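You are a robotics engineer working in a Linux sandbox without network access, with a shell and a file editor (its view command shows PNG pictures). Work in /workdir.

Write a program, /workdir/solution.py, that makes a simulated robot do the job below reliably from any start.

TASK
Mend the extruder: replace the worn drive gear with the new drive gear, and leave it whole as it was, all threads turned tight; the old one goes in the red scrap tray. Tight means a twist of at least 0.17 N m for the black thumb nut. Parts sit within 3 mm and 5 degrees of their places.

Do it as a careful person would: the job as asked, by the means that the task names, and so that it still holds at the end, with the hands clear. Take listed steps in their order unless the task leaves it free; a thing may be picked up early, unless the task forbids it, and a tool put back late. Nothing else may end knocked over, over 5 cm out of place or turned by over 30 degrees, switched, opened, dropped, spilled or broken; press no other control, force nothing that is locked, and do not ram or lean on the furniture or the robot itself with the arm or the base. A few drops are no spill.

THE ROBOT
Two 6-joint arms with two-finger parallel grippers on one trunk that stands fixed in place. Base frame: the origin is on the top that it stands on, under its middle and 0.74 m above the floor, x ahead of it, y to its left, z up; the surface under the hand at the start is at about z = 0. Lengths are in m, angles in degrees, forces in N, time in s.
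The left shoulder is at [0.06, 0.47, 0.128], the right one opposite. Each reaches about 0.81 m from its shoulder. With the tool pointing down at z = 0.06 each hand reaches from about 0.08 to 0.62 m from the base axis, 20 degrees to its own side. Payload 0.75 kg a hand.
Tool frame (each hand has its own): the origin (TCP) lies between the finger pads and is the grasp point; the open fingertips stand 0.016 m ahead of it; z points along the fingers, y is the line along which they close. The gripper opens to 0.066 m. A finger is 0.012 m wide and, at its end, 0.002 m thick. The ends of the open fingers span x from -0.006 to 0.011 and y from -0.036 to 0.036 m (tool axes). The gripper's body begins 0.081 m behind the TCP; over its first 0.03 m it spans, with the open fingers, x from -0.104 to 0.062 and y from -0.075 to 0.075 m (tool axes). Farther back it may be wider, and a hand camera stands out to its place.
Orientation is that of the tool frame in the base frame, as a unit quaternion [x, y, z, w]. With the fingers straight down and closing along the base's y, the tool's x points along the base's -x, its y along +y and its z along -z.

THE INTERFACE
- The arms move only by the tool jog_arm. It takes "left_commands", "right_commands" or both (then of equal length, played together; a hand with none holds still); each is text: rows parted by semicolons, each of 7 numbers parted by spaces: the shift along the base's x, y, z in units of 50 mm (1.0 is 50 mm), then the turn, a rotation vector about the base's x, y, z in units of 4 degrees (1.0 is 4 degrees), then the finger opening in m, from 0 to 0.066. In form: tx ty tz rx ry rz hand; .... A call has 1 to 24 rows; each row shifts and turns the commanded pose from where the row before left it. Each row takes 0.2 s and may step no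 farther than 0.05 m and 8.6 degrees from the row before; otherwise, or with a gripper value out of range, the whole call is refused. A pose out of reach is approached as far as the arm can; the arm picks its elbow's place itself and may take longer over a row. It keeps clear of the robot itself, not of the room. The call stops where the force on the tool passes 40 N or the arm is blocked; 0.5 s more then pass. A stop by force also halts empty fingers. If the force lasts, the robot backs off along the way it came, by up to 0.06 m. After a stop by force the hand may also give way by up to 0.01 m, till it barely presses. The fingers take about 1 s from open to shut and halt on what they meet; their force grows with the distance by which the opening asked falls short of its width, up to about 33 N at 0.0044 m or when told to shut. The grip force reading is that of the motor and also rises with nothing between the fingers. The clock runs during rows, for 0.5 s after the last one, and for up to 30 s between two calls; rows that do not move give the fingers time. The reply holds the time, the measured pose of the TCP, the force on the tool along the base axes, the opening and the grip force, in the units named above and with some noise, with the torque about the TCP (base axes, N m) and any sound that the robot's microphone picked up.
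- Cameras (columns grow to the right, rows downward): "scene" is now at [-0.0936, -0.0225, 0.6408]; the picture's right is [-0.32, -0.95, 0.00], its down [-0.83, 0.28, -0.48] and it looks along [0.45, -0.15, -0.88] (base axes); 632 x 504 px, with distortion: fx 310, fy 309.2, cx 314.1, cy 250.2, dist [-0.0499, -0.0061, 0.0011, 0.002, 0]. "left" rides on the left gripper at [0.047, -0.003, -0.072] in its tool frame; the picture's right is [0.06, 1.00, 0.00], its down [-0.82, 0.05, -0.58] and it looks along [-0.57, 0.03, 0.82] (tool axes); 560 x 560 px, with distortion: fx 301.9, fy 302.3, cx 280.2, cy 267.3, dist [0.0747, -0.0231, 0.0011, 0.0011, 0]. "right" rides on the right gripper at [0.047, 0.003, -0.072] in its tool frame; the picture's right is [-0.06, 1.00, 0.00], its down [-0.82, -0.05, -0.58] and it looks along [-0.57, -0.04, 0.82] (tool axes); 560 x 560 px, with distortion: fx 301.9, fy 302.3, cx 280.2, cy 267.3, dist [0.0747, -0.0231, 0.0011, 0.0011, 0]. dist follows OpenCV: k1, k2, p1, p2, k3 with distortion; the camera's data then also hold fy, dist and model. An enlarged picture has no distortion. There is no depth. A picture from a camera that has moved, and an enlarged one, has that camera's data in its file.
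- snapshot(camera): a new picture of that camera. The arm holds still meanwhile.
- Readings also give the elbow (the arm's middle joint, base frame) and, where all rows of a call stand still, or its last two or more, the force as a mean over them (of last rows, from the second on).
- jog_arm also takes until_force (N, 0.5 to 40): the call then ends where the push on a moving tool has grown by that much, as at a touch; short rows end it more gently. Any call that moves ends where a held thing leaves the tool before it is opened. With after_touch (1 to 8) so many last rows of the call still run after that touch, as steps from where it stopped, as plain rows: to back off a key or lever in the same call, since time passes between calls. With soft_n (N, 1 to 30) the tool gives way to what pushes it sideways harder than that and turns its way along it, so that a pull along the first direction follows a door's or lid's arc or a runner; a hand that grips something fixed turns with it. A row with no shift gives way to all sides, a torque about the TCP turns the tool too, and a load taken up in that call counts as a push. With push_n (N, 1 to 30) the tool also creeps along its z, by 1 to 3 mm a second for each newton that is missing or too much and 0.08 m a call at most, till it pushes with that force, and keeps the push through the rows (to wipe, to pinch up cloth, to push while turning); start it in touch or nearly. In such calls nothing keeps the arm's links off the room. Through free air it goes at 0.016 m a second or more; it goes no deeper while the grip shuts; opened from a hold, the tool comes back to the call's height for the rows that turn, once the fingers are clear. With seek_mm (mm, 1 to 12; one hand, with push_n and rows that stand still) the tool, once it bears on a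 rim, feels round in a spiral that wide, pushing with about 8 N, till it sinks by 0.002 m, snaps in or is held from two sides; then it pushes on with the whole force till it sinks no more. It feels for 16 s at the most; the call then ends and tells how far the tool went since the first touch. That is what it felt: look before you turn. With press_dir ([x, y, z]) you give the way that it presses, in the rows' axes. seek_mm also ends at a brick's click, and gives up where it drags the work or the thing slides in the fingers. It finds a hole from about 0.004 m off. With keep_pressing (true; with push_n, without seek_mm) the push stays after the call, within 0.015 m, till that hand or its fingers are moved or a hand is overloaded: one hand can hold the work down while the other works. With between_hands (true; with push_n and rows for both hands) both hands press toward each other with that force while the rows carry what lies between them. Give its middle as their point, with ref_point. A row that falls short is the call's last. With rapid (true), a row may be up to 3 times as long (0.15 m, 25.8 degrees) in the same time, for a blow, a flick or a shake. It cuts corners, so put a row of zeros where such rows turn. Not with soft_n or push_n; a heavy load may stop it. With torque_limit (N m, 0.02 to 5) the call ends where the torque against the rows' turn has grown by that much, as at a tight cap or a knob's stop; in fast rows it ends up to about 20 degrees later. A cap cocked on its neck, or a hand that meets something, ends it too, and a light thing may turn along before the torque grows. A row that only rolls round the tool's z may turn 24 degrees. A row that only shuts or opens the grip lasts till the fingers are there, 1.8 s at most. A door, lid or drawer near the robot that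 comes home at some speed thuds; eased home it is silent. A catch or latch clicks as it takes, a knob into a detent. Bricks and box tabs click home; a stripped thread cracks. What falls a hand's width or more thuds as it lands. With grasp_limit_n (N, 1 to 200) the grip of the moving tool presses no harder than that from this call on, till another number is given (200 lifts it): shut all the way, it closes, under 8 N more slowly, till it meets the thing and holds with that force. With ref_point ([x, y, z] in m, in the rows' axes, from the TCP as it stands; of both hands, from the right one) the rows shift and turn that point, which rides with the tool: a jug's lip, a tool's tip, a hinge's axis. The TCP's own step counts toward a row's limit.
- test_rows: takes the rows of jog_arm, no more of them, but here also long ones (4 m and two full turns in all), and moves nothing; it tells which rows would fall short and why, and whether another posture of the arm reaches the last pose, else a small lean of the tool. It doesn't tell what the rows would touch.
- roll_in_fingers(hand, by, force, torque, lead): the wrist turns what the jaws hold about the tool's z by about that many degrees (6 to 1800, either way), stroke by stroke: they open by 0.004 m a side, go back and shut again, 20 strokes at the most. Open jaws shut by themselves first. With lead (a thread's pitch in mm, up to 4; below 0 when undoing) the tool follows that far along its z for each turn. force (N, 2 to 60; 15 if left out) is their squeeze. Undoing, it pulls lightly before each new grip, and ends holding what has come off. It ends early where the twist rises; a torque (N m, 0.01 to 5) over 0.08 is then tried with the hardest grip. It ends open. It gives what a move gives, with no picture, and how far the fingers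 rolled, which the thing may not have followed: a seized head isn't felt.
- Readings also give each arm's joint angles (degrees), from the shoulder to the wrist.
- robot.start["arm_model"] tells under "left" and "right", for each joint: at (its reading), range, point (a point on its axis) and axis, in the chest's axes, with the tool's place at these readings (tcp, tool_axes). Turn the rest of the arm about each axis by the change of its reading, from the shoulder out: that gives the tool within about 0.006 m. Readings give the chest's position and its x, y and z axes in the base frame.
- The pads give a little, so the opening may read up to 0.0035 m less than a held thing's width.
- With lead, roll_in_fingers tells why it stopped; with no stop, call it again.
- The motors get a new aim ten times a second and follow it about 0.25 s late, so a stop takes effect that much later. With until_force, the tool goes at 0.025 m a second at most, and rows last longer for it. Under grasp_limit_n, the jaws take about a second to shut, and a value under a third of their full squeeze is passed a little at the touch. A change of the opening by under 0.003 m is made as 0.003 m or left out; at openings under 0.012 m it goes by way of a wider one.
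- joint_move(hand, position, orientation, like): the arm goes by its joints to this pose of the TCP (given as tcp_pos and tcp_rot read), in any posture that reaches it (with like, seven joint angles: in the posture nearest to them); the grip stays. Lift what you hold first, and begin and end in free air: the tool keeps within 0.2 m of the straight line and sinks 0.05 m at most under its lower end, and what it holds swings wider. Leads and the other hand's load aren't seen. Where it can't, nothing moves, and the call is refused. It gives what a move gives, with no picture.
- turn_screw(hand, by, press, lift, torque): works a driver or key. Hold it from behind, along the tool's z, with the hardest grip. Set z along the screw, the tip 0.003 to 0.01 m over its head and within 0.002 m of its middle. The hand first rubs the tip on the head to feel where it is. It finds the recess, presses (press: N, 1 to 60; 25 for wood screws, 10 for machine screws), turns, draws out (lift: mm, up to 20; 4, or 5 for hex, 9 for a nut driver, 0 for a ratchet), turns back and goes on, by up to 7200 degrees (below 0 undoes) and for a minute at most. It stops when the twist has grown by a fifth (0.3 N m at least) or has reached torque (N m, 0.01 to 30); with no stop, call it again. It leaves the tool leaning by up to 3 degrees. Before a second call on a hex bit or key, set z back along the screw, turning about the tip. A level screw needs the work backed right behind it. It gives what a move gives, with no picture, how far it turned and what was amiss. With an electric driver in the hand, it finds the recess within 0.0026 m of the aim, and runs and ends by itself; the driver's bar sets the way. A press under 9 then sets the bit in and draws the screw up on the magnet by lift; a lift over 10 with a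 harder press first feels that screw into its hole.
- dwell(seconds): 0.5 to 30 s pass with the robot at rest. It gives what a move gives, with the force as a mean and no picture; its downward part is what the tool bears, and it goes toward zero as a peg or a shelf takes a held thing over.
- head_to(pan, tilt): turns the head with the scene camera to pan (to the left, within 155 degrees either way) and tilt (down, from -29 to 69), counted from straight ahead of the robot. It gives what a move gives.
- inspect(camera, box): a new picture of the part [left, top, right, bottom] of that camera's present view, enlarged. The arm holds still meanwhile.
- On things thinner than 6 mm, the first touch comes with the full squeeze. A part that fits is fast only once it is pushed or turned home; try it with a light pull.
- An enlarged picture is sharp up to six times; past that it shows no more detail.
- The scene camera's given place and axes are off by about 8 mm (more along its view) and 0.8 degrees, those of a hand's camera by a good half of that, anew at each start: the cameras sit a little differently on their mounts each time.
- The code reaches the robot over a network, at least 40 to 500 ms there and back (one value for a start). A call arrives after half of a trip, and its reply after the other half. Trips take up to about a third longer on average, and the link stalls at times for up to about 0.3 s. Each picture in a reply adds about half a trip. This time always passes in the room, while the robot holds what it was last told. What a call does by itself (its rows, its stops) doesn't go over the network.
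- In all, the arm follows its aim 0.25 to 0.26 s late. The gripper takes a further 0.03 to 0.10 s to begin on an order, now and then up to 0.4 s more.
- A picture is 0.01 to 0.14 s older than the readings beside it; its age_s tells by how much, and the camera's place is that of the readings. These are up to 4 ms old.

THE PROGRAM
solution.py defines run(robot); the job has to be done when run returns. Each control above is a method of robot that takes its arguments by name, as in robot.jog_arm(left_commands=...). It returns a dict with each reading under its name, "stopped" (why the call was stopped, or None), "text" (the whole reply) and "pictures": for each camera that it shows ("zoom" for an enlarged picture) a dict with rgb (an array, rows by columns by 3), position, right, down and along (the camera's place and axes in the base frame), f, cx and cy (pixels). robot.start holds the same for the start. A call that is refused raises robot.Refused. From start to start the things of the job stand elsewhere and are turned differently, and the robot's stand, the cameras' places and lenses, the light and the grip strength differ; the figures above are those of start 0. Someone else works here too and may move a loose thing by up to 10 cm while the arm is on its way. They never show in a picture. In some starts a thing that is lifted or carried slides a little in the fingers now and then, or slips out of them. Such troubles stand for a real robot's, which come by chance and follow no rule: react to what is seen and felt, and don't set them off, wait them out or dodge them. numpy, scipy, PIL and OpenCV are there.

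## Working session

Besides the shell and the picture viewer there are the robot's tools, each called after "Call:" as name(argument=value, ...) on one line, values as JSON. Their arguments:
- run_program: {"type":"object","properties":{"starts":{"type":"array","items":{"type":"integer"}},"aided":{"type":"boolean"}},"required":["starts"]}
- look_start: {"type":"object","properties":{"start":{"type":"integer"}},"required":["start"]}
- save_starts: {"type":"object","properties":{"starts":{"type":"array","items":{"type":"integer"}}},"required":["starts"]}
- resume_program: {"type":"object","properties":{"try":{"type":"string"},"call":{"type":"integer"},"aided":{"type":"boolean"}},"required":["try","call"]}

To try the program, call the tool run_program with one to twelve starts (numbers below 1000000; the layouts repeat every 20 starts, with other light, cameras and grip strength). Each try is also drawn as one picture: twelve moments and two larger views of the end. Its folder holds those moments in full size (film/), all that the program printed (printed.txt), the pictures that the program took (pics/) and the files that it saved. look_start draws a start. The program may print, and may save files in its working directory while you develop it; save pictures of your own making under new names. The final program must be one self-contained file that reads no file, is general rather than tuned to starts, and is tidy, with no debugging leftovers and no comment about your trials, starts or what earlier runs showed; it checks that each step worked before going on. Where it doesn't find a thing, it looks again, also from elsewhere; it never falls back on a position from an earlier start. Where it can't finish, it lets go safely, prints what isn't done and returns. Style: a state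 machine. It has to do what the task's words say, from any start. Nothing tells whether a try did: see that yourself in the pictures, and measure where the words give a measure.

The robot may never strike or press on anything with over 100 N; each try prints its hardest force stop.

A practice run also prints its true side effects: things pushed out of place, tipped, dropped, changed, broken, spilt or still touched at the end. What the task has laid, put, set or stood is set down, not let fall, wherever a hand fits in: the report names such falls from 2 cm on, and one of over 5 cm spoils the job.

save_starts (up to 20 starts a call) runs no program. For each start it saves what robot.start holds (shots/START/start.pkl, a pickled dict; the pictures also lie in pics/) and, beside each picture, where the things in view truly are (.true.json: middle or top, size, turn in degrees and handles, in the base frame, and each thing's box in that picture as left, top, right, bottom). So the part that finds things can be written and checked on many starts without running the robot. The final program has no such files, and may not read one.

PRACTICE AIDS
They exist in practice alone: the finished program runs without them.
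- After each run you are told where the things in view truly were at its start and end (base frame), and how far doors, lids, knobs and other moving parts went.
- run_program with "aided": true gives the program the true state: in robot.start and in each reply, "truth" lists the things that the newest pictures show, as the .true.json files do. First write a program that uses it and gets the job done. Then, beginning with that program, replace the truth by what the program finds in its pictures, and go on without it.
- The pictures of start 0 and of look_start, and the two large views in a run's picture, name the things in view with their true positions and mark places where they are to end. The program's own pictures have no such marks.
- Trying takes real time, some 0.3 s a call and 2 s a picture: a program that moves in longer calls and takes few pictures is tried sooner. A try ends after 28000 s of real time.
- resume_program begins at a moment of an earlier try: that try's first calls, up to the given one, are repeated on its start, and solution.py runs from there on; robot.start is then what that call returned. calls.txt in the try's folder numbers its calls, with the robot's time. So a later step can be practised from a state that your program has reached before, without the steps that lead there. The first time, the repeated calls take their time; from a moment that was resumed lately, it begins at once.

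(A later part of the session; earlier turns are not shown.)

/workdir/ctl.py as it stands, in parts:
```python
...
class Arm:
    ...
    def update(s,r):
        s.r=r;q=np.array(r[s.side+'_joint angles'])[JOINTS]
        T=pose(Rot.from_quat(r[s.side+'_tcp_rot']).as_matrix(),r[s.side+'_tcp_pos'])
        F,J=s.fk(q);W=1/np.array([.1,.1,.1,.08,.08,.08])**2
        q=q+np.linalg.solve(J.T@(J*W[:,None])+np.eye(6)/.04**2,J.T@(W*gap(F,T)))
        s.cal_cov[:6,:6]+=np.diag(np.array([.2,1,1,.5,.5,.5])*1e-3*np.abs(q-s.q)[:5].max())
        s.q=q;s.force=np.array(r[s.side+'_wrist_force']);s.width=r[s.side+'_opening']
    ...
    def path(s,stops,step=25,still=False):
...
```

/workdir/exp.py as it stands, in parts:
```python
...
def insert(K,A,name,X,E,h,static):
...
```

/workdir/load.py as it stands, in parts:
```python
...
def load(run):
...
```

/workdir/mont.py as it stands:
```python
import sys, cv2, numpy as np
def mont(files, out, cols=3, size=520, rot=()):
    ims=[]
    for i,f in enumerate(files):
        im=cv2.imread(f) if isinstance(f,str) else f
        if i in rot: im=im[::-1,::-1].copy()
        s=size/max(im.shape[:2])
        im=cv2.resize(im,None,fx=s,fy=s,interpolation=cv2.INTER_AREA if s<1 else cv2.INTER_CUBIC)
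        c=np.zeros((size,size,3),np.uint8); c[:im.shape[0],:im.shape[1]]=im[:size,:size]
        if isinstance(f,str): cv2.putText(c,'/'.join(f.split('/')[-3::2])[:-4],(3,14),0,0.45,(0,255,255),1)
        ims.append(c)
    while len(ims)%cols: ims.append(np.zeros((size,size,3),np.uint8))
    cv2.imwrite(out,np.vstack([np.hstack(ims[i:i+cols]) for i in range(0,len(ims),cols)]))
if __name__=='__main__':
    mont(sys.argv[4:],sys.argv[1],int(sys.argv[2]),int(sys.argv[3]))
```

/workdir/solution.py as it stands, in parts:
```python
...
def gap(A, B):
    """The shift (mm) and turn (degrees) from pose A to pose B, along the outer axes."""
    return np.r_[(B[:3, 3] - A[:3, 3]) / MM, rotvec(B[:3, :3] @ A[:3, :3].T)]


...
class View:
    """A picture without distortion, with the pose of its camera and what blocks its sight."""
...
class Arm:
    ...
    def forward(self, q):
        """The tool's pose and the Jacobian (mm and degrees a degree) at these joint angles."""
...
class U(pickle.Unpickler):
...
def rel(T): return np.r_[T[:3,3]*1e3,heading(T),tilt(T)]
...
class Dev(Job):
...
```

Call:
run_program(starts=[1,0,3,5], aided=true)

```text
start 1: the program ran to its end; ended at 293 s after 157 calls; force stops 0; side effects: none; picture: runs/036_start1/film.png
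truly, at the start (base frame, m): extruder middle [0.238, 0.0, 0.051], turned -96.0 degrees; new drive gear middle [0.234, 0.17, 0.016], turned -86.0 degrees; extruder cover middle [0.238, 0.0, 0.084], turned -96.0 degrees; black thumb nut middle [0.236, -0.024, 0.096], turned -96.0 degrees; scrap top [0.24, -0.185, 0.004], turned -105.0 degrees; extruder leaflet middle [0.476, -0.073, 0.133], turned -90.0 degrees; red scrap tray middle [0.24, -0.185, 0.013], turned -105.0 degrees; blue parts tray middle [0.234, 0.17, 0.006], turned -86.0 degrees; teal refill coil middle [0.45, 0.42, 0.018], turned -172.0 degrees
truly, at the end (base frame, m): extruder middle [0.239, -0.004, 0.051], turned -98.0 degrees; new drive gear middle [0.234, 0.17, 0.016], turned -86.0 degrees; extruder cover middle [0.356, -0.364, 0.005], turned -151.0 degrees; black thumb nut middle [0.097, -0.156, 0.007], turned 142.0 degrees; worn drive gear middle [0.241, -0.18, 0.014], turned -115.0 degrees; scrap top [0.24, -0.184, 0.004], turned -105.0 degrees; blue parts tray middle [0.234, 0.17, 0.006], turned -86.0 degrees; red scrap tray middle [0.24, -0.184, 0.013], turned -105.0 degrees; extruder leaflet middle [0.476, -0.073, 0.133], turned -90.0 degrees
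0 survey
4 unscrew_nut
91 lift_cover
114 scrap_gear
145 fit_gear
fit_gear: the views of the extruder do not agree
not done, from this step on: survey
calls 157 pics 34 cpu 14

start 0: the program ran to its end; ended at 361 s after 172 calls; force stops 0; side effects: none; picture: runs/036_start0/film.png
truly, at the start (base frame, m): extruder middle [0.32, 0.005, 0.051], turned -112.0 degrees; new drive gear middle [0.305, 0.196, 0.016], turned -65.0 degrees; extruder cover middle [0.32, 0.005, 0.084], turned -112.0 degrees; black thumb nut middle [0.311, -0.017, 0.096], turned -112.0 degrees; scrap top [0.274, -0.19, 0.004], turned -75.0 degrees; red scrap tray middle [0.274, -0.19, 0.013], turned -75.0 degrees; blue parts tray middle [0.305, 0.196, 0.006], turned -65.0 degrees; extruder leaflet middle [0.529, 0.02, 0.133], turned -91.0 degrees; teal refill coil middle [0.5, 0.42, 0.018], turned -172.0 degrees
truly, at the end (base frame, m): extruder middle [0.326, -0.005, 0.051], turned -99.0 degrees; new drive gear middle [0.305, 0.196, 0.016], turned -65.0 degrees; extruder cover middle [0.339, -0.319, 0.005], turned -135.0 degrees; black thumb nut middle [0.138, -0.141, 0.007], turned 37.0 degrees; worn drive gear middle [0.272, -0.188, 0.014], turned 41.0 degrees; scrap top [0.274, -0.19, 0.004], turned -75.0 degrees; extruder leaflet middle [0.529, 0.02, 0.133], turned -91.0 degrees; red scrap tray middle [0.274, -0.19, 0.013], turned -75.0 degrees; blue parts tray middle [0.305, 0.196, 0.006], turned -65.0 degrees
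0 survey
4 unscrew_nut
solution.py:346: RuntimeWarning: divide by zero encountered in scalar divide
  r = int(min(reach * MM / distance * view.f, 240) / k) + 1
113 lift_cover
142 scrap_gear
168 fit_gear
fit_gear: the left camera does not see its fingers
not done, from this step on: survey
calls 172 pics 32 cpu 15

start 3: the program ran to its end; ended at 582 s after 333 calls; force stops 0; side effects: none; picture: runs/036_start3/film.png
truly, at the start (base frame, m): extruder middle [0.206, 0.026, 0.051], turned -148.0 degrees; new drive gear middle [0.25, 0.196, 0.016], turned -100.0 degrees; extruder cover middle [0.206, 0.026, 0.084], turned -148.0 degrees; black thumb nut middle [0.186, 0.014, 0.096], turned -148.0 degrees; scrap top [0.224, -0.176, 0.004], turned -67.0 degrees; extruder leaflet middle [0.458, -0.099, 0.133], turned -88.0 degrees; blue parts tray middle [0.25, 0.196, 0.006], turned -100.0 degrees; red scrap tray middle [0.224, -0.176, 0.013], turned -67.0 degrees; teal refill coil middle [0.45, 0.42, 0.018], turned -172.0 degrees
truly, at the end (base frame, m): extruder middle [0.198, 0.032, 0.051], turned -158.0 degrees; new drive gear middle [0.198, 0.032, 0.068], turned -61.0 degrees; extruder cover middle [0.197, 0.033, 0.084], turned -158.0 degrees; black thumb nut middle [0.176, 0.023, 0.096], turned -165.0 degrees; worn drive gear middle [0.224, -0.176, 0.014], turned 61.0 degrees; scrap top [0.224, -0.175, 0.004], turned -67.0 degrees; blue parts tray middle [0.25, 0.196, 0.006], turned -100.0 degrees; red scrap tray middle [0.224, -0.175, 0.013], turned -67.0 degrees; teal refill coil middle [0.45, 0.42, 0.018], turned -172.0 degrees; extruder leaflet middle [0.48, -0.101, 0.133], turned -93.0 degrees
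0 survey
4 unscrew_nut
solution.py:346: RuntimeWarning: divide by zero encountered in scalar divide
  r = int(min(reach * MM / distance * view.f, 240) / k) + 1
94 lift_cover
116 scrap_gear
150 fit_gear
189 fit_cover
226 fit_nut
254 tighten_nut
twist on the nut: 0.42 N m
329 check
the extruder is mended
calls 333 pics 68 cpu 21

start 5: the program ran to its end; ended at 322 s after 166 calls; force stops 0; side effects: none; picture: runs/036_start5/film.png
truly, at the start (base frame, m): extruder middle [0.281, 0.001, 0.051], turned -47.0 degrees; new drive gear middle [0.273, 0.191, 0.016], turned -110.0 degrees; extruder cover middle [0.281, 0.001, 0.084], turned -47.0 degrees; black thumb nut middle [0.298, -0.016, 0.096], turned -47.0 degrees; scrap top [0.289, -0.216, 0.004], turned -88.0 degrees; red scrap tray middle [0.289, -0.216, 0.013], turned -88.0 degrees; extruder leaflet middle [0.539, -0.108, 0.133], turned -94.0 degrees; blue parts tray middle [0.273, 0.191, 0.006], turned -110.0 degrees
truly, at the end (base frame, m): extruder middle [0.278, -0.011, 0.051], turned -56.0 degrees; new drive gear middle [0.273, 0.191, 0.016], turned -110.0 degrees; extruder cover middle [0.388, -0.334, 0.005], turned -104.0 degrees; black thumb nut middle [0.143, -0.133, 0.007], turned -156.0 degrees; worn drive gear middle [0.289, -0.217, 0.014], turned 56.0 degrees; scrap top [0.289, -0.216, 0.004], turned -88.0 degrees; red scrap tray middle [0.289, -0.216, 0.013], turned -88.0 degrees; blue parts tray middle [0.273, 0.191, 0.006], turned -110.0 degrees; extruder leaflet middle [0.539, -0.108, 0.133], turned -94.0 degrees
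0 survey
4 unscrew_nut
97 lift_cover
123 scrap_gear
154 fit_gear
solution.py:346: RuntimeWarning: divide by zero encountered in scalar divide
  r = int(min(reach * MM / distance * view.f, 240) / k) + 1
fit_gear: the views of the extruder do not agree
not done, from this step on: survey
calls 166 pics 34 cpu 15
```

```bash
cd /workdir; for s in 1 0 5; do echo "--- $s"; sed -n '/== fit_gear/,$p' runs/036_start$s/log.txt | cut -c1-190; done; python3 mont.py tmp/m.png 4 400 $(ls runs/036_start1/v01[45]*body.jpg | tail -4) $(ls runs/036_start5/v01[56]*body.jpg | tail -4) $(ls runs/036_start0/pics/*.png | tail -1)
```

```text
--- 1
 145   263 == fit_gear
 149   274  cal left 0.36 [236.99  -3.39   0.   -97.66   0.  ] [ 0.    0.    0.    0.    0.    0.    0.86  1.71  4.1  -0.04  0.08 -0.02]
 150   274  locate 0.76 [  2.61 -10.04 -10.76  -0.21  -1.36  -0.96]
 150   274  cal left 0.41 [236.68  -4.15   0.   -97.72   0.  ] [-0.88 -1.01 -0.18  1.31  2.09  0.17  0.81  1.77  4.06  0.    0.11 -0.03]
 152   280  locate 0.83 [-1.66  1.93 -0.44 -0.59  0.07  0.07]
 152   280  cal left 0.58 [238.09  -5.96   0.   -98.31   0.  ] [-0.96  0.01 -1.91  1.18  3.06 -0.5   1.2   1.95  4.26  0.17 -0.05  0.01]
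 154   285  locate 0.73 [ 2.68 -8.81  3.11 -0.67 -0.47 -0.38]
 154   285  cal left 2.69 [233.3    5.65   0.   -97.95   0.  ] [-0.93 -2.96  2.89  1.44  1.15 -0.31  1.67  2.29  3.33 -0.09  0.51 -0.22]
 157   292  locate 0.80 [ 2.71  2.7   1.1  -0.1   0.52  0.03]
 157   292  cal left 2.91 [232.88   6.73   0.   -97.84   0.  ] [-0.76 -3.11  3.21  1.31  0.92 -0.07  2.34  2.54  3.16 -0.06  0.54 -0.29]
 157   292 SETBACK the views of the extruder do not agree
--- 0
 168   349 == fit_gear
 172   360 SETBACK the left camera does not see its fingers
--- 5
 154   293 == fit_gear
 158   303  cal left 0.18 [277.44 -18.57   0.   -57.42   0.  ] [ 0.    0.    0.    0.    0.    0.    1.68  0.8   1.15 -0.02  0.06 -0.01]
 159   303  locate 0.84 [ 5.85 21.66  3.84  3.77 -2.79 -0.81]
 159   303  cal left 0.43 [276.34 -16.73   0.   -57.48   0.  ] [-0.49  0.76 -0.35  3.64 -2.71  0.55  1.71  0.93  1.17  0.08  0.04 -0.03]
 161   309  locate 0.84 [ 6.93 -0.8   2.33 -1.05 -0.06  0.33]
 161   309  cal left 1.70 [278.39  -9.59   0.   -61.7    0.  ] [-0.87 -0.28  1.44  4.08 -2.51 -4.36  2.28  1.05  1.6  -0.3  -0.66 -0.07]
 164   317  locate 0.82 [-3.55  5.7  -2.33  0.75 -2.13  1.11]
 164   317  cal left 2.74 [277.44 -18.36   0.   -57.57   0.  ] [-0.14  1.53 -1.54  3.16 -1.55  0.47  0.89  1.89  1.85  0.37 -0.66 -0.21]
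 166   322  locate 0.77 [-0.06 -4.47  0.04  0.89 -0.1  -0.19]
 166   322  cal left 3.08 [279.81 -23.17   0.   -57.83   0.  ] [-0.28  2.26 -2.7   3.31 -1.31  0.06  0.01  2.23  2.    0.47 -0.61 -0.26]
 166   322 SETBACK the views of the extruder do not agree
```

View /workdir/tmp/m.png

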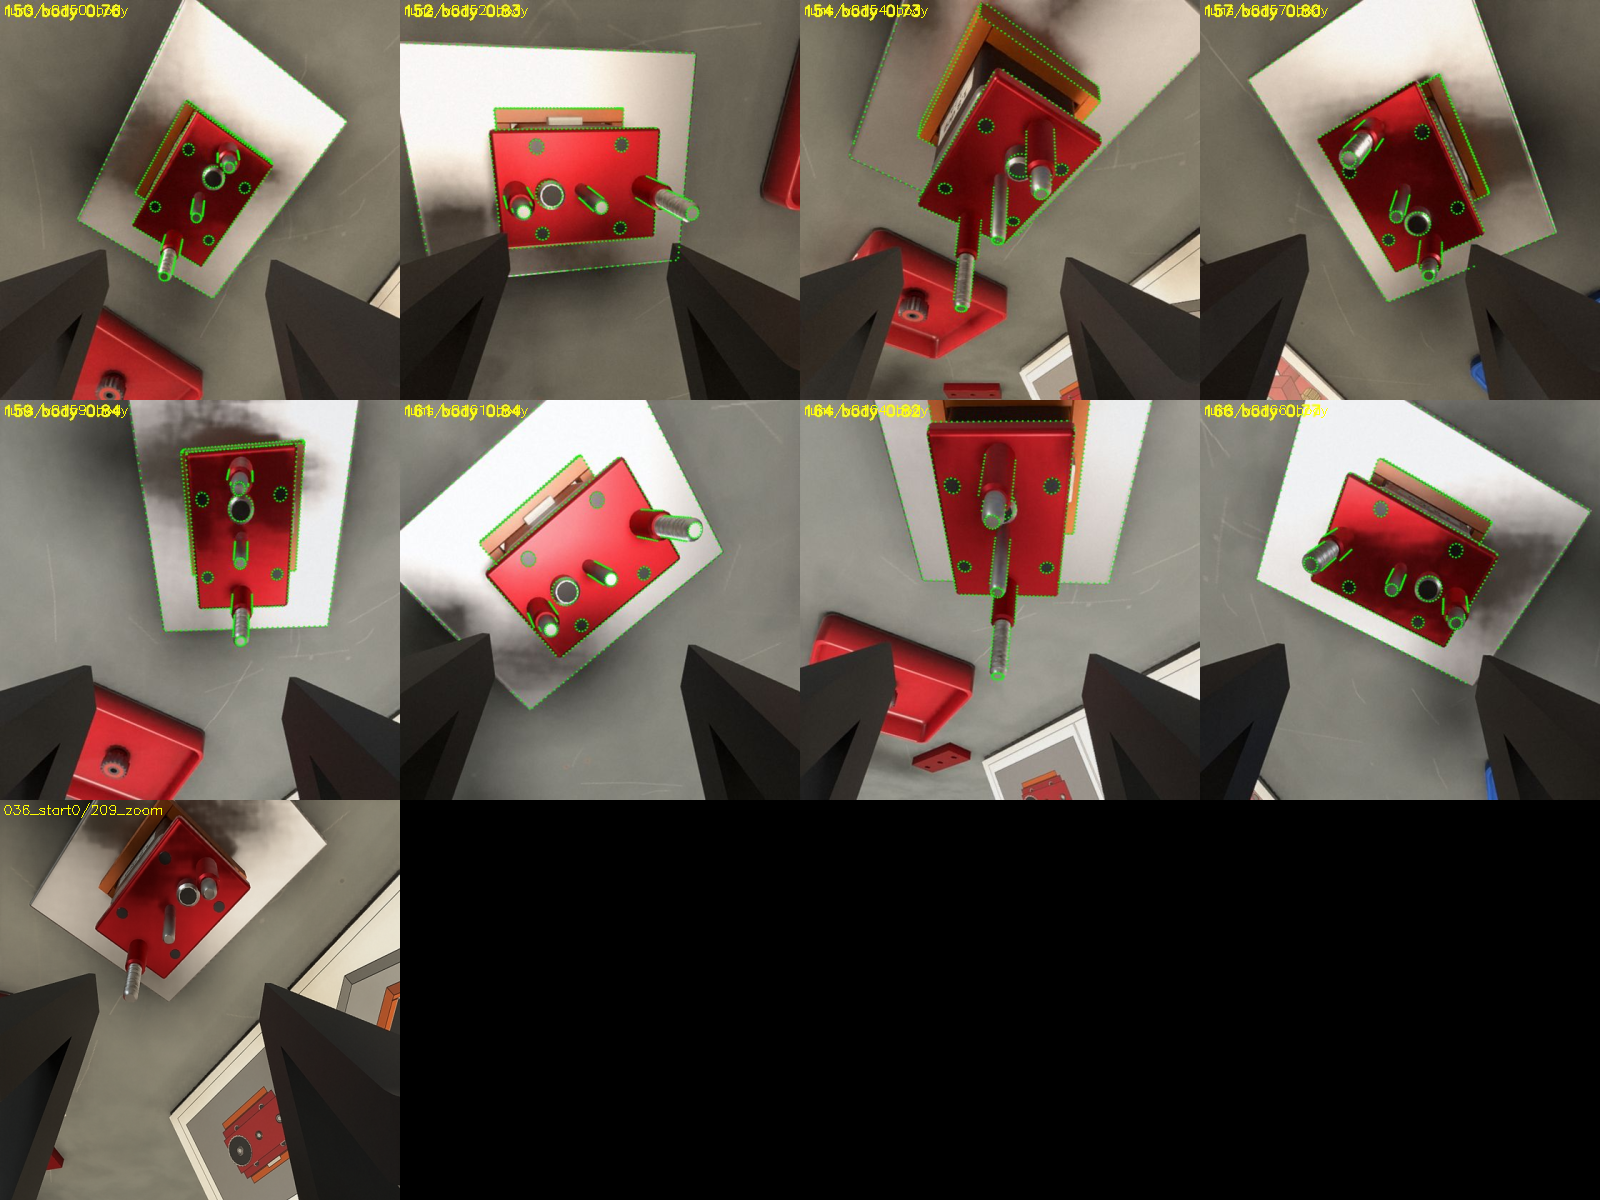

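```bash
cd /workdir; cut -c1-170 runs/036_start3/log.txt | grep -v " part thumb nut" | awk 'NR>12' | head -230
```

```text
  14    29  cal left 0.84 [ 204.99   26.41    0.   -149.08    0.  ] [-0.02 -0.53  0.36  2.3  -0.96  1.55 -1.13  1.46 -7.1   0.64  0.58 -0.06]
  16    34  locate 0.81 [-0.22 -0.24  0.78  0.28  0.14  0.01]
  16    34  height thumb nut 0.36
  18    37  locate 0.82 [ 0.54  0.3   0.27  0.12 -0.2   0.05]
  21    41  locate 0.83 [-0.12 -0.33  0.32  0.08 -0.07 -0.08]
  21    41  height thumb nut -0.21
  23    43    settle [ 0.05 -0.72 -0.  ]
  24    44  grip 22.70 0 [ 1.24  0.   21.69] [ 205.38   26.8     1.38 -149.09    0.49] ([0.206, 0.026, 0.051], -149.0, 0)
  25    48    spin 300.00 roll 150.20 F [ 0.4  0.1 -4.8] tw -0.04 w 22.70
  28    53  locate 0.83 [-0.46  0.02 -0.26 -0.06  0.09 -0.25]
  28    53  height thumb nut 0.65
  33    60    settle [0.14 0.56 1.16]
  34    61  grip 23.70 0.65 [ 0.04  0.   20.63] [ 204.8    26.75    1.12 -149.34    0.42] ([0.206, 0.026, 0.051], -149.0, 0)
  35    65    spin 300.00 roll 149.69 F [-1.8 10.  -2.4] tw -0.04 w 23.40
  38    70  locate 0.82 [-0.03  0.31  0.01  0.09 -0.04  0.01]
  38    70  height thumb nut 1.48
  40    72    settle [ 0.15  0.01 -1.03]
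  41    73  grip 23.70 1.48 [ 0.79  0.   22.48] [ 204.82   27.17    1.13 -149.33    0.51] ([0.206, 0.026, 0.051], -149.0, 0)
  42    77    spin 300.00 roll 149.59 F [ 1.6  0.5 -0.2] tw -0.08 w 23.70
  45    82  locate 0.82 [ 0.29  0.01  0.18 -0.04 -0.03  0.04]
  45    82  height thumb nut 2.31
  46    84    settle [ 0.45 -0.44 -0.52]
  47    85  grip 23.00 2.31 [ 1.15  0.   20.74] [ 205.16   27.14    1.31 -149.28    0.48] ([0.206, 0.026, 0.051], -149.0, 0)
  48    88    spin 300.00 roll 149.90 F [  2.9 -10.1   1.6] tw -0.03 w 23.00
  51    94  locate 0.83 [ 0.07 -0.18 -0.16 -0.05  0.05  0.01]
  51    94  height thumb nut 3.16
  53    96    settle [-0.06  0.25 -0.41]
  54    98  grip 23.40 3.16 [-0.01  0.   22.1 ] [ 205.16   26.89    1.15 -149.28    0.42] ([0.206, 0.026, 0.051], -149.0, 0)
  55   101    spin 300.00 roll 149.90 F [-2.5  8.2  0.1] tw -0.02 w 23.40
  58   106  locate 0.82 [-0.06 -0.1   0.15  0.   -0.01 -0.01]
  58   106  height thumb nut 3.93
  60   109    settle [ 0.13  0.27 -0.91]
  61   110  grip 23.70 3.93 [ 0.11  0.   22.49] [ 205.12   26.8     1.3  -149.29    0.43] ([0.206, 0.026, 0.051], -149.0, 0)
  62   114    spin 300.00 roll 149.81 F [-2.2  7.  -1.2] tw -0.08 w 23.70
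  65   119  locate 0.82 [-0.11  0.13  0.1   0.02 -0.05 -0.04]
  65   119  height thumb nut 4.81
  67   122    settle [ 0.48  0.42 -1.01]
  68   123  grip 23.00 4.81 [ 0.13  0.   22.62] [ 205.08   26.95    1.4  -149.33    0.46] ([0.206, 0.026, 0.051], -149.0, 0)
  69   127    spin 300.00 roll 149.91 F [ 0.5 -2.7  0.3] tw -0.01 w 23.00
  72   132  locate 0.82 [-0.18  0.06 -0.36  0.01  0.1   0.02]
  72   132  height thumb nut 5.65
  74   134    settle [-0.14  0.21 -1.81]
  75   136  grip 23.40 5.65 [ 0.22  0.   23.23] [ 204.76   27.03    1.04 -149.31    0.45] ([0.206, 0.026, 0.051], -149.0, 0)
  76   139    spin 300.00 roll 149.60 F [ 0.4  2.4 -0.1] tw -0.02 w 23.40
  79   142  locate 0.75 [ 0.44  0.12 -0.35 -0.02 -0.25 -0.04]
  79   142  height thumb nut 6.38
  81   145    settle [-0.02  0.6   0.51]
  82   146  grip 23.40 6.38 [ 3.04  0.   20.97] [ 205.55   27.12    0.69 -149.35    0.51] ([0.206, 0.026, 0.051], -149.0, 0)
  83   147    push [ 0.39 -0.62  1.54] F [-1.5  6.6 -8.6] tw 0.03 w 23.40
  84   148    push [ 0.5  -0.35  3.15] F [-2.4  4.8 -7.6] tw 0.00 w 23.40
  85   150    push [ 0.14 -0.89  2.66] F [-1.8  7.5 -7.3] tw 0.03 w 23.40
  86   150  held 0.63 [ 2.94  0.14 21.18] [-0.02 -0.01 -1.  ] w 23.40
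  86   150  spot [0.38 0.18 0.  ]
  89   156  held 0.68 [ 2.91  0.17 21.29] [-0.02 -0.01 -1.  ] w 23.00
  91   158    push [ 0.35 -2.03  0.49] F [-8.7  7.4  3.2] tw -0.03 w 23.00
  92   160    push [-0.2  -1.37 -2.11] F [ 9.7 -7.6  5.8] tw 0.02 w 23.00
  94   163 == lift_cover
  98   176  locate 0.82 [-0.51 -0.37  0.14 -0.22  0.39  0.07]
 100   180  locate 0.80 [ 0.1   0.11  0.6   0.11 -0.2   0.09]
 101   182    settle [ 0.26  0.1  -0.52]
 102   183  shut cover 28.80 [13.53  0.   15.99] [ 73.44  25.82  79.39  -2.    76.48 -77.62]
 103   185    push [-0.44 -0.31  1.36] F [ 0.4  0.6 -9.4] tw -0.02 w 28.80
 104   187    push [-0.27  0.45  0.82] F [-3.3 11.4 -5.9] tw -0.04 w 28.80
 105   188    push [ 0.17 -0.43  0.96] F [ 0.5  0.5 -8.6] tw -0.01 w 28.80
 106   190    push [ 0.52  0.12 -0.71] F [-3.8 12.6 -6.2] tw -0.02 w 28.80
 107   190  part cover 0.78 [ 0.12 -0.02  0.19  0.14 -0.3  -0.15] ([0.206, 0.027, 0.119], -149.0, 1)
 107   190  held 0.78 [13.62  0.07 15.8 ] [-0.01 -0.01 -1.  ] w 28.80
 107   190  spot [0.34 0.3  0.  ]
 110   196  part cover 0.81 [-0.07 -0.13 -0.21 -0.21  0.05 -0.  ] ([0.339, 0.305, 0.025], -105.0, 1)
 110   196  held 0.81 [13.48  0.04 16.02] [-0.01 -0.01 -1.  ] w 28.80
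 112   199    push [ 0.63  0.49 -0.25] F [10.2 -4.9 -0.2] tw 0.04 w 28.80
 113   200    push [ 1.05  0.99 -1.36] F [-13.9   9.1   7.8] tw 0.08 w 28.80
 114   201    push [ 0.97  0.99 -2.46] F [-12.4   5.7  11.3] tw 0.00 w 28.80
 116   204 == scrap_gear
 120   215  cal right 0.57 [ 204.88   26.69    0.   -149.19    0.  ] [ 0.    0.    0.    0.    0.    0.   -3.52 -3.57  5.19  0.09 -0.03  0.05]
 121   215  locate 0.73 [-2.59 -4.71 -2.93 -0.79  2.47  0.07]
 121   215  cal right 0.55 [ 205.92   26.34    0.   -148.85    0.  ] [ 0.98 -0.02 -0.15 -2.11 -0.91  0.62 -3.49 -3.45  5.2   0.17 -0.05  0.06]
 123   221  locate 0.74 [0.4  0.57 0.56 0.64 0.4  0.3 ]
 123   221  cal right 0.59 [ 206.39   24.37    0.   -147.98    0.  ] [ 0.89 -0.17  0.09 -2.07 -0.7  -0.28 -2.96 -3.56  5.42  0.17 -0.38  0.06]
 125   226  locate 0.65 [ 0.62 -0.59  0.61  0.75 -0.19 -0.27]
 125   226  cal right 0.89 [ 205.71   23.11    0.   -148.33    0.  ] [ 1.07 -0.2   0.12 -2.36 -0.44  0.25 -3.3  -3.78  5.36  0.01 -0.27  0.08]
 127   233  locate 0.72 [ 0.05  0.45  0.87 -0.4   0.34  0.07]
 127   233  cal right 0.94 [ 206.2    24.79    0.   -148.34    0.  ] [ 1.1   0.   -0.12 -2.42 -0.55  0.34 -3.57 -3.63  5.29  0.06 -0.15  0.06]
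 129   237  locate 0.73 [ 0.08 -0.02  0.46 -0.28 -0.01  0.  ]
 131   242  locate 0.72 [0.03 0.17 0.43 0.08 0.1  0.01]
 133   247    settle [-0.04  0.43 -1.45]
 134   248  shut worn gear 20.20 [ 3.8  0.  26.6] [  72.73   34.54   66.4     2.31   80.02 -138.  ]
 135   249    push [ 0.3  -0.19  2.54] F [-2.7 -8.7 -6. ] tw 0.00 w 20.20
 136   251    push [ 0.14 -0.75  1.75] F [ 2.9 10.2 -4.6] tw -0.01 w 20.20
 137   253    push [ 0.03 -0.36  2.29] F [ 1.3  5.3 -7.4] tw -0.01 w 20.20
 138   254    push [ 0.04 -0.56  2.33] F [ 0.8  2.4 -7.9] tw 0.02 w 20.20
 139   256    push [-0.09 -1.06  2.66] F [ 0.9  3.2 -7.4] tw 0.06 w 20.20
 140   256  part worn gear 0.76 [ -0.63  -0.35  -0.43   0.17  -0.37 -15.95] ([0.207, 0.027, 0.106], -149.0, 0)
 140   256  held 0.76 [ 3.08 -0.03 27.03] [-0.  0. -1.] w 20.20
 145   265  part worn gear 0.76 [ 0.08  0.17 -0.11  0.3  -0.16 -0.04] ([0.223, -0.181, 0.032], 60.0, 1)
 145   265  held 0.76 [ 2.89 -0.01 27.14] [ 0.  0. -1.] w 20.20
 147   268    push [0.44 1.47 1.  ] F [-2.7 -6.7  4.1] tw 0.12 w 20.20
 148   269    push [ 0.26  0.51 -2.84] F [5.  6.9 7.1] tw 0.00 w 20.20
 150   272 == fit_gear
 154   282  locate 0.77 [-1.66  1.26 -0.42  0.54  0.12 -0.98]
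 156   287  part new gear 0.91 [-0.62 -4.23 -1.52 -0.11  0.12 10.22] ([0.25, 0.196, 0.016], -100.0, 0)
 158   291    settle [ 0.48 -0.12  1.26]
 159   291  part new gear 0.96 [ 0.53  0.02  3.16  0.36  0.45 -1.22] ([0.25, 0.196, 0.016], -100.0, 0)
 161   293    settle [ 0.64 -0.18  0.74]
 162   294  shut new gear 20.80 [-2.69  0.   24.54] [ 46.26  23.74 101.76  12.14  80.35  24.  ]
 164   296  part new gear 0.91 [ 0.15  0.04 -1.07 -0.09  0.1   1.3 ] ([0.25, 0.196, 0.036], -100.0, 1)
 164   296  held 0.91 [-3.3   0.08 25.43] [ 0.46 -0.   -0.89] w 20.80
 167   302  locate 0.85 [-0.9  -0.22  0.22 -0.3   0.28 -0.13]
 169   303  locate 0.86 [ 0.28 -0.11 -0.11 -0.04 -0.    0.09]
 169   303  part new gear 0.92 [ 0.02  0.01  0.07  0.09 -0.01  0.01] ([0.206, 0.026, 0.105], -54.0, 1)
 169   303  held 0.92 [-3.28  0.08 25.36] [ 0.46 -0.   -0.89] w 20.80
 174   309    settle [-0.35 -0.79  0.17]
 175   311    push [ 0.16 -0.14 -0.85] F [ 1.5 -1.6  5.8] tw -0.08 w 20.80 off [-0.1   0.13 27.34 -0.06 -0.15  0.  ]
 176   313    push [ 0.1  -0.08 -0.58] F [  6.3 -11.2   2.6] tw -0.17 w 20.80 off [ 0.09 -0.02 23.87 -0.14 -0.4   0.  ]
 176   313  ENGAGED new gear [ 0.09 -0.02 23.87 -0.14 -0.4   0.  ]
 177   315    push [ 0.09  0.18 -0.74] F [ 3.1 -2.7  0.2] tw -0.08 w 20.80 off [ 0.03 -0.15 19.58  0.09 -0.18 -0.  ]
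 178   317    push [-0.29 -0.15 -0.39] F [ 4.3 -6.6  0.6] tw -0.11 w 20.80 off [ 0.56  0.03 14.92 -0.12 -0.46  0.  ]
 179   319    push [-0.33 -0.09 -1.45] F [ 4.5 -6.5  0.6] tw -0.20 w 20.80 off [ 0.58  0.02 11.32 -0.1  -0.44  0.  ]
 180   321    push [ 0.15  0.06 -2.29] F [ 3.  -3.5 -0.3] tw -0.06 w 20.80 off [-0.03 -0.14  8.6  -0.08 -0.15  0.  ]
 181   324    push [-0.49  0.17 -1.87] F [ 4.1 -6.3  1.9] tw -0.12 w 20.80 off [ 0.63 -0.17  5.44  0.06 -0.18 -0.  ]
 182   325    push [-0.1  -0.18 -0.39] F [ 5.5 -8.8  0.1] tw -0.10 w 20.80 off [ 0.35  0.06  0.8  -0.13 -0.39  0.  ]
 183   327    push [ 0.26 -0.2  -2.33] F [-1.6  3.7 -3.1] tw 0.14 w 20.80 off [-0.1   0.19 -0.21  0.08 -0.22 -0.  ]
 183   327  lowered new gear [-0.1   0.19 -0.21  0.08 -0.22 -0.  ]
 189   339  locate 0.68 [ 0.7   0.32 -0.26  0.29 -0.33 -0.04]
 189   339  part new gear 0.56 [-0.13 -0.01  0.57  0.04  0.02 -3.92] ([0.206, 0.026, 0.068], -52.0, 0)
 189   339  part new gear 0.56 [-0.16  0.04 -1.22  0.04  0.02 -3.92] ([0.206, 0.026, 0.068], -52.0, 0)
 189   339  part new gear 0.57 [-0.18  0.1  -3.02  0.04  0.02 -3.91] ([0.206, 0.026, 0.068], -52.0, 0)
 189   339  height new gear 0.98
 189   339 == fit_cover
 191   340  locate 0.69 [ 0.15  0.1   0.07  0.05 -0.03 -0.01]
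 193   345  part cover 0.89 [-0.04  0.53 -0.14  0.45 -0.01  0.01] ([0.339, 0.302, 0.005], -104.0, 0)
 197   351    settle [-0.23 -0.53 -0.39]
 198   351  part cover 0.82 [ 0.24 -0.33  0.27  0.19 -0.06  0.03] ([0.339, 0.302, 0.005], -104.0, 0)
 199   352    settle [ 0.31 -0.67 -0.15]
 200   354  shut cover 28.80 [13.17  0.   18.06] [ 33.78   9.3  121.75  -2.5   50.13 -72.9 ]
 202   355  part cover 0.80 [-0.12 -0.35 -0.01  0.05 -0.   -0.15] ([0.341, 0.302, 0.027], -105.0, 0)
 202   355  held 0.80 [12.8  -0.02 18.07] [-0.  0. -1.] w 28.80
 205   362  locate 0.95 [-0.05  0.09 -0.8   0.2  -0.27  0.04]
 207   364  locate 0.90 [ 0.18 -0.32  0.65 -0.07 -0.13 -0.07]
 208   364  part cover 0.80 [ 0.15  0.04  0.28  0.08 -0.23  0.04] ([0.206, 0.026, 0.104], -149.0, 1)
 208   364  held 0.80 [12.95  0.01 17.79] [-0.01  0.   -1.  ] w 28.80
 211   368    settle [-0.02  0.12 -0.03]
 212   369    push [-0.14  0.39 -1.88] F [  3.  -11.9   3.9] tw 0.00 w 28.80 off [ 0.18 -0.44 21.89 -0.04 -0.07 -0.2 ]
 213   371    push [-0.18  0.56 -2.62] F [  3.6 -11.6   4.1] tw -0.02 w 28.80 off [ 0.23 -0.64 20.51 -0.15 -0.11 -0.2 ]
 214   372    push [-0.1   0.57 -2.89] F [ 3.2 -9.5  3.8] tw -0.01 w 28.80 off [ 0.16 -0.68 19.4  -0.21 -0.12 -0.21]
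 215   374    push [-0.1   0.36 -2.78] F [  2.4 -10.5   4.4] tw -0.01 w 28.80 off [ 0.16 -0.48 18.18 -0.26 -0.14 -0.2 ]
 215   374  ENGAGED cover [ 0.16 -0.48 18.18 -0.26 -0.14 -0.2 ]
 216   376    push [ 0.06  0.5  -1.28] F [ 3.3 -7.6  2.4] tw -0.03 w 28.80 off [ 0.07 -0.81 14.46 -0.09 -0.08 -0.22]
 217   378    push [ 0.43  0.27 -1.8 ] F [-0.9  0.  -0.8] tw -0.01 w 28.80 off [-0.33 -0.6  11.24 -0.24 -0.03 -0.11]
 218   380    push [ 0.38  0.04 -1.76] F [ 1.9 -5.4  1.3] tw 0.04 w 28.80 off [-0.25 -0.42  7.99 -0.44 -0.18 -0.03]
 219   382    push [ 0.53  0.13 -0.94] F [ 0.8  0.4 -1.7] tw -0.05 w 28.80 off [-0.45 -0.45  3.9  -0.06  0.12 -0.34]
 220   384    push [ 0.57 -0.33 -2.31] F [ 2.8 -8.1  2.8] tw 0.05 w 28.80 off [-0.44 -0.06  1.18 -0.28 -0.02 -0.37]
 221   386    push [ 0.58 -0.47 -3.82] F [-1.7  6.1 -2.7] tw -0.02 w 28.80 off [-0.46  0.1   1.3  -0.23 -0.02 -0.27]
 221   386  lowered cover [-0.46  0.1   1.3  -0.23 -0.02 -0.27]
 226   394  locate 0.77 [-0.45  0.38  0.21 -0.34  0.38 -0.1 ]
 226   394  part cover 0.81 [-0.13  0.12  0.32  0.36  0.18 -0.09] ([0.206, 0.026, 0.084], -149.0, 0)
 226   394  part cover 0.81 [-0.13  0.13 -1.66  0.36  0.18 -0.09] ([0.206, 0.026, 0.084], -149.0, 0)
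 226   394  part cover 0.81 [-0.13  0.13 -3.64  0.37  0.18 -0.09] ([0.206, 0.026, 0.084], -149.0, 0)
 226   394  height cover 0.36
 226   394 == fit_nut
 228   395  locate 0.77 [ 0.22 -0.02 -0.03  0.01 -0.   -0.01]
 234   406    settle [-0.14 -0.68  1.02]
 236   407    settle [ 0.28 -0.31  0.72]
 237   408  shut thumb nut 23.00 [-0.82  0.   20.52] [ 53.22  34.92  83.91 -25.39  79.79 -47.9 ]
 239   410  held 0.78 [-0.87 -0.04 20.51] [ 0.47  0.01 -0.88] w 23.00
 242   418  locate 0.88 [-0.32 -0.31 -0.17 -0.2   0.3   0.25]
 244   420  locate 0.87 [-0.11  0.31  0.1   0.01  0.04 -0.03]
 244   420  held 0.82 [-1.19  0.04 21.36] [ 0.45 -0.   -0.89] w 23.00
 246   423    settle [-0.03 -0.13  0.74]
 247   424    push [ 0.11  0.17 -0.64] F [  6.  -11.8   3.5] tw -0.11 w 23.00 off [ 0.08 -0.23 10.57 -0.15 -0.54  0.  ]
 248   426    push [ 0.01  0.25 -2.2 ] F [-4.2  7.1  4.4] tw 0.18 w 23.00 off [ 0.11 -0.33  8.73 -0.14 -0.34  0.  ]
 248   426  ENGAGED thumb nut [ 0.11 -0.33  8.73 -0.14 -0.34  0.  ]
 249   428    push [ 0.12  0.01 -4.21] F [ 10.1 -12.6   9.7] tw -0.18 w 23.00 off [ 0.13 -0.39  8.66 -0.49 -0.51  0.  ]
 249   428  lowered thumb nut [ 0.13 -0.39  8.66 -0.49 -0.51  0.  ]
 254   437  locate 0.79 [ 0.26  0.38  0.25  0.07 -0.41 -0.1 ]
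 254   437  height thumb nut 7.24
 254   437 == tighten_nut
 256   439  locate 0.81 [ 0.06 -0.19 -0.1  -0.05 -0.03 -0.02]
 256   439  height thumb nut 7.32
 258   441  locate 0.81 [ 0.17  0.19  0.34  0.13 -0.24  0.  ]
 261   445  locate 0.71 [ 0.1  -0.01 -0.07  0.09 -0.21 -0.13]
 261   445  height thumb nut 5.76
 263   448    settle [-0.24  0.06 -0.59]
 264   449  grip 23.70 5.76 [ 0.83  0.   22.14] [ 205.56   27.04    0.79 -149.57    0.48] ([0.206, 0.026, 0.051], -149.0, 0)
 265   450    push [ 0.27 -0.09 -2.03] F [ 1.3 -1.2  0.1] tw 0.01 w 23.70
 266   454    spin -300.00 roll -149.51 F [-4.9 14.8 -2.8] tw 0.06 w 23.70
 269   459  locate 0.71 [-1.02  0.65  0.1   0.08  0.06 -0.94]
 269   459  height thumb nut 4.95
 270   461    settle [-0.05  0.32 -1.04]
 271   462  grip 22.70 4.95 [ 0.34  0.   22.55] [ 204.46   27.8     0.89 -150.52    0.47] ([0.205, 0.027, 0.051], -150.0, 0)
 272   463    push [-0.03  0.02 -1.75] F [-2.   7.9 -0.3] tw -0.03 w 22.70
 273   467    spin -300.00 roll -149.41 F [-2.3  6.2  0.8] tw 0.05 w 22.70
 276   472  locate 0.70 [-0.22  0.21 -0.07  0.01 -0.03 -0.43]
 276   472  height thumb nut 4.10
 278   475    settle [ 0.41  0.6  -1.12]
 279   476  grip 23.40 4.10 [ 0.42  0.   22.51] [ 204.28   28.02    0.81 -150.94    0.5 ] ([0.205, 0.027, 0.051], -150.0, 0)
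 280   477    push [ 0.   0.  -1.8] F [ 0.9 -5.1  2.6] tw 0.03 w 23.40
 281   481    spin -300.00 roll -149.40 F [-4.7 18.1 -3.1] tw 0.04 w 23.40
 284   486  locate 0.71 [-1.23  0.7   0.01 -0.06  0.01 -0.96]
 284   486  height thumb nut 3.37
 285   488    settle [ 0.07  0.78 -1.59]
 286   488  grip 23.70 3.37 [ 0.05  0.   23.32] [ 203.04   28.62    0.82 -151.91    0.46] ([0.204, 0.028, 0.051], -151.0, 0)
 287   490    push [ 0.02 -0.06 -1.78] F [  2.5 -10.8   8.1] tw 0.04 w 23.70
 288   494    spin -300.00 roll -149.31 F [-1.8  8.1  0.4] tw 0.02 w 23.70
 291   499  locate 0.70 [-0.38  0.18  0.03 -0.04 -0.03 -0.56]
 291   499  height thumb nut 2.53
 292   500    settle [ 0.01 -0.06  0.35]
 293   501  grip 23.40 2.53 [ 0.54  0.   21.8 ] [ 202.71   28.73    0.86 -152.47    0.47] ([0.203, 0.028, 0.051], -152.0, 0)
 294   502    push [-0.02 -0.01 -1.72] F [ 1.1 -4.   1.8] tw 0.00 w 23.40
 295   507    spin -300.00 roll -148.81 F [-0.7  3.4  0.2] tw 0.06 w 23.00
 298   512  locate 0.70 [-1.13  0.67  0.02 -0.11  0.04 -0.93]
 298   512  height thumb nut 1.79
 299   513    settle [0.62 0.48 0.72]
 300   514  grip 23.00 1.79 [ 0.6   0.   21.22] [ 201.53   29.23    0.88 -153.4     0.41] ([0.202, 0.029, 0.051], -153.0, 0)
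 301   516    push [ 0.03  0.01 -1.81] F [-0.1  0.1 -0.1] tw -0.04 w 23.00
 303   525    spin -300.00 roll -148.30 F [-3.2  6.7 -0.8] tw 0.06 w 22.70
 306   530  locate 0.66 [-1.61  1.24 -0.17  0.1  -0.03 -1.83]
 306   530  height thumb nut 0.97
 309   536    settle [ 0.13 -0.17  1.39]
 310   537  grip 23.40 0.97 [ 1.35  0.   19.91] [ 199.97   30.6     0.71 -155.23    0.46] ([0.201, 0.03, 0.051], -154.0, 0)
 311   538    push [ 0.   0.  -1.8] F [ 2.  -9.1  4.2] tw 0.02 w 23.40
 313   549    spin -300.00 roll -149.10 F [-4.4 15.1 -1.2] tw 0.08 w 22.70
 316   554  locate 0.64 [-2.28  2.18 -0.23 -0.06 -0.06 -2.54]
 316   554  height thumb nut 0.19
 318   558    settle [-0.07 -0.5   0.78]
 319   559  grip 23.70 0.19 [ 1.47  0.   21.09] [ 197.78   32.66    0.48 -157.77    0.51] ([0.198, 0.032, 0.051], -157.0, 0)
 320   560    push [ 0.04 -0.05 -1.7 ] F [ 1.6 -9.7  3.9] tw -0.01 w 23.70
 321   566 STOP stopped in row 17 (left hand): the torque grew by the amount asked; the commanded pose is now the measured one
 321   566    spin -300.00 roll 25.61 F [-1.1  9.   0.3] tw -0.21 w 22.70
 324   569  locate 0.77 [ 0.08 -0.07  0.08  0.03 -0.07 -0.31]
```

```bash
cd /workdir; ls runs/036_start1/pics | tail -12; cat runs/036_start1/pics/$(ls runs/036_start1/pics | grep json | tail -1); tail -14 runs/036_start1/calls.txt | cut -c1-200; cat > devlib.py <<'E'
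import sys,pickle,glob,json,numpy as np
sys.path.insert(0,'/workdir')
import solution as S
from solution import *
class Dummy: n=0;t=0;pics=0;truth={}
S.TAP=Dummy()
def snap(run,start,call): 
    j=S.Dev.__new__(S.Dev);vars(j).update(S.U(open('/workdir/runs/%03d_start%d/snap_%04d.pkl'%(run,start,call),'rb')).load());return j
def moves(run,start): return pickle.load(open('/workdir/runs/%03d_start%d/moves.pkl'%(run,start),'rb'))
def views(run,start): return pickle.load(open('/workdir/runs/%03d_start%d/views.pkl'%(run,start),'rb'))
def picture(f):
    p=json.load(open(f[:-4]+'.json'));p['rgb']=cv2.imread(f)[...,::-1];return p
E
python3 - <<'E'
from devlib import *
for st,call in((1,145),(5,154)):
    j=snap(36,st,call);a=j.left;M=[m for m in moves(36,st) if m['side']=='left' and m['n']>call]
    for m in M: print(m['n'],m['q'],'lead',m['aim']-m['q'],rel(a.forward(m['q'])[0])[:3])
    for f in sorted(glob.glob('runs/036_start%d/pics/*.png'%st))[-4:]:
        v=View(picture(f));print(f,min((gap(a.forward(m['q'])[0]@a.mount,v.pose) for m in M),key=norm))
E
```

```text
171_zoom.json
171_zoom.png
183_zoom.json
183_zoom.png
184_zoom.json
184_zoom.png
186_zoom.json
186_zoom.png
188_zoom.json
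188_zoom.png
192_zoom.json
192_zoom.png
{"position": [0.2019, -0.0374, 0.2117], "right": [-0.7954, 0.5961, -0.109], "down": [0.4527, 0.7041, 0.5471], "along": [0.4028, 0.3859, -0.8299], "f": 574.7, "cx": 286.1, "cy": 431.7, "age_s": 0.103}144 261.0 s jog_arm
145 263.0 s jog_arm
146 265.5 s jog_arm
147 269.8 s jog_arm
148 273.9 s jog_arm
149 274.1 s inspect
150 274.5 s inspect
151 279.8 s jog_arm
152 279.9 s inspect
153 285.1 s jog_arm
154 285.2 s inspect
155 287.4 s jog_arm
156 292.3 s jog_arm
157 292.4 s inspect
148 [69.34 31.2  54.3   0.47 95.4   0.02] lead [ 0.26  0.22 -0.3  -0.53 -0.89 -0.05] [235.77  -0.71 177.61]
151 [  70.64   15.38   89.92   -1.68   55.62 -120.1 ] lead [-0.04 -1.01  1.24  0.08 -2.58 -0.15] [227.55   7.76 133.59]
153 [70.39 10.23 99.01 -0.3  44.33 -0.39] lead [ 0.12  1.08  0.44 -1.02 -1.48  0.84] [223.23  14.22 134.95]
155 [70.34 10.25 98.28  0.01 45.8  -0.6 ] lead [ 0.09 -0.45 -0.54 -0.6  -0.99  0.32] [222.54  15.09 137.36]
156 [ 70.68  26.6   69.41  -2.12  77.91 120.6 ] lead [-0.16 -0.46  0.11  0.4  -1.33 -0.26] [234.79  -6.11 139.79]
runs/036_start1/pics/184_zoom.png [ 0.    0.66  0.61 -0.14 -0.03 -0.02]
runs/036_start1/pics/186_zoom.png [ 0.92  1.01  0.1  -0.1   0.14 -0.02]
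runs/036_start1/pics/188_zoom.png [-0.1   1.27 -0.58 -0.04  0.   -0.  ]
runs/036_start1/pics/192_zoom.png [ 0.6  -0.16  0.39 -0.01  0.03 -0.02]
157 [65.74 31.71 51.89  0.41 90.99 -0.19] lead [ 0.24 -0.06  0.31 -0.53 -0.97  0.03] [274.62  -9.66 186.4 ]
160 [  66.62   18.46   82.78   -3.79   62.81 -120.4 ] lead [ 0.01 -1.16  1.34 -0.16 -2.64 -0.26] [269.22  15.   143.37]
162 [  66.74   18.45   81.2    -4.31   64.73 -120.3 ] lead [-0.05 -0.71  0.56  0.27 -1.92 -0.23] [270.08  14.94 151.36]
163 [66.19 14.01 91.3  -3.3  50.7   3.2 ] lead [ 0.24  0.81  0.06 -0.9  -0.95  1.02] [270.48  15.1  143.1 ]
165 [ 66.37  30.69  59.18  -3.91  86.08 119.79] lead [-0.19 -0.2  -0.03  0.58 -0.98 -0.21] [280.17   0.61 157.39]
runs/036_start5/pics/194_zoom.png [-0.36  1.2  -0.15 -0.06 -0.03 -0.02]
runs/036_start5/pics/196_zoom.png [ 0.88  1.47 -0.06 -0.01  0.1  -0.04]
runs/036_start5/pics/199_zoom.png [-0.36  1.28 -0.34 -0.01 -0.05 -0.05]
runs/036_start5/pics/202_zoom.png [ 0.53 -0.07  0.38  0.07  0.05 -0.01]
```

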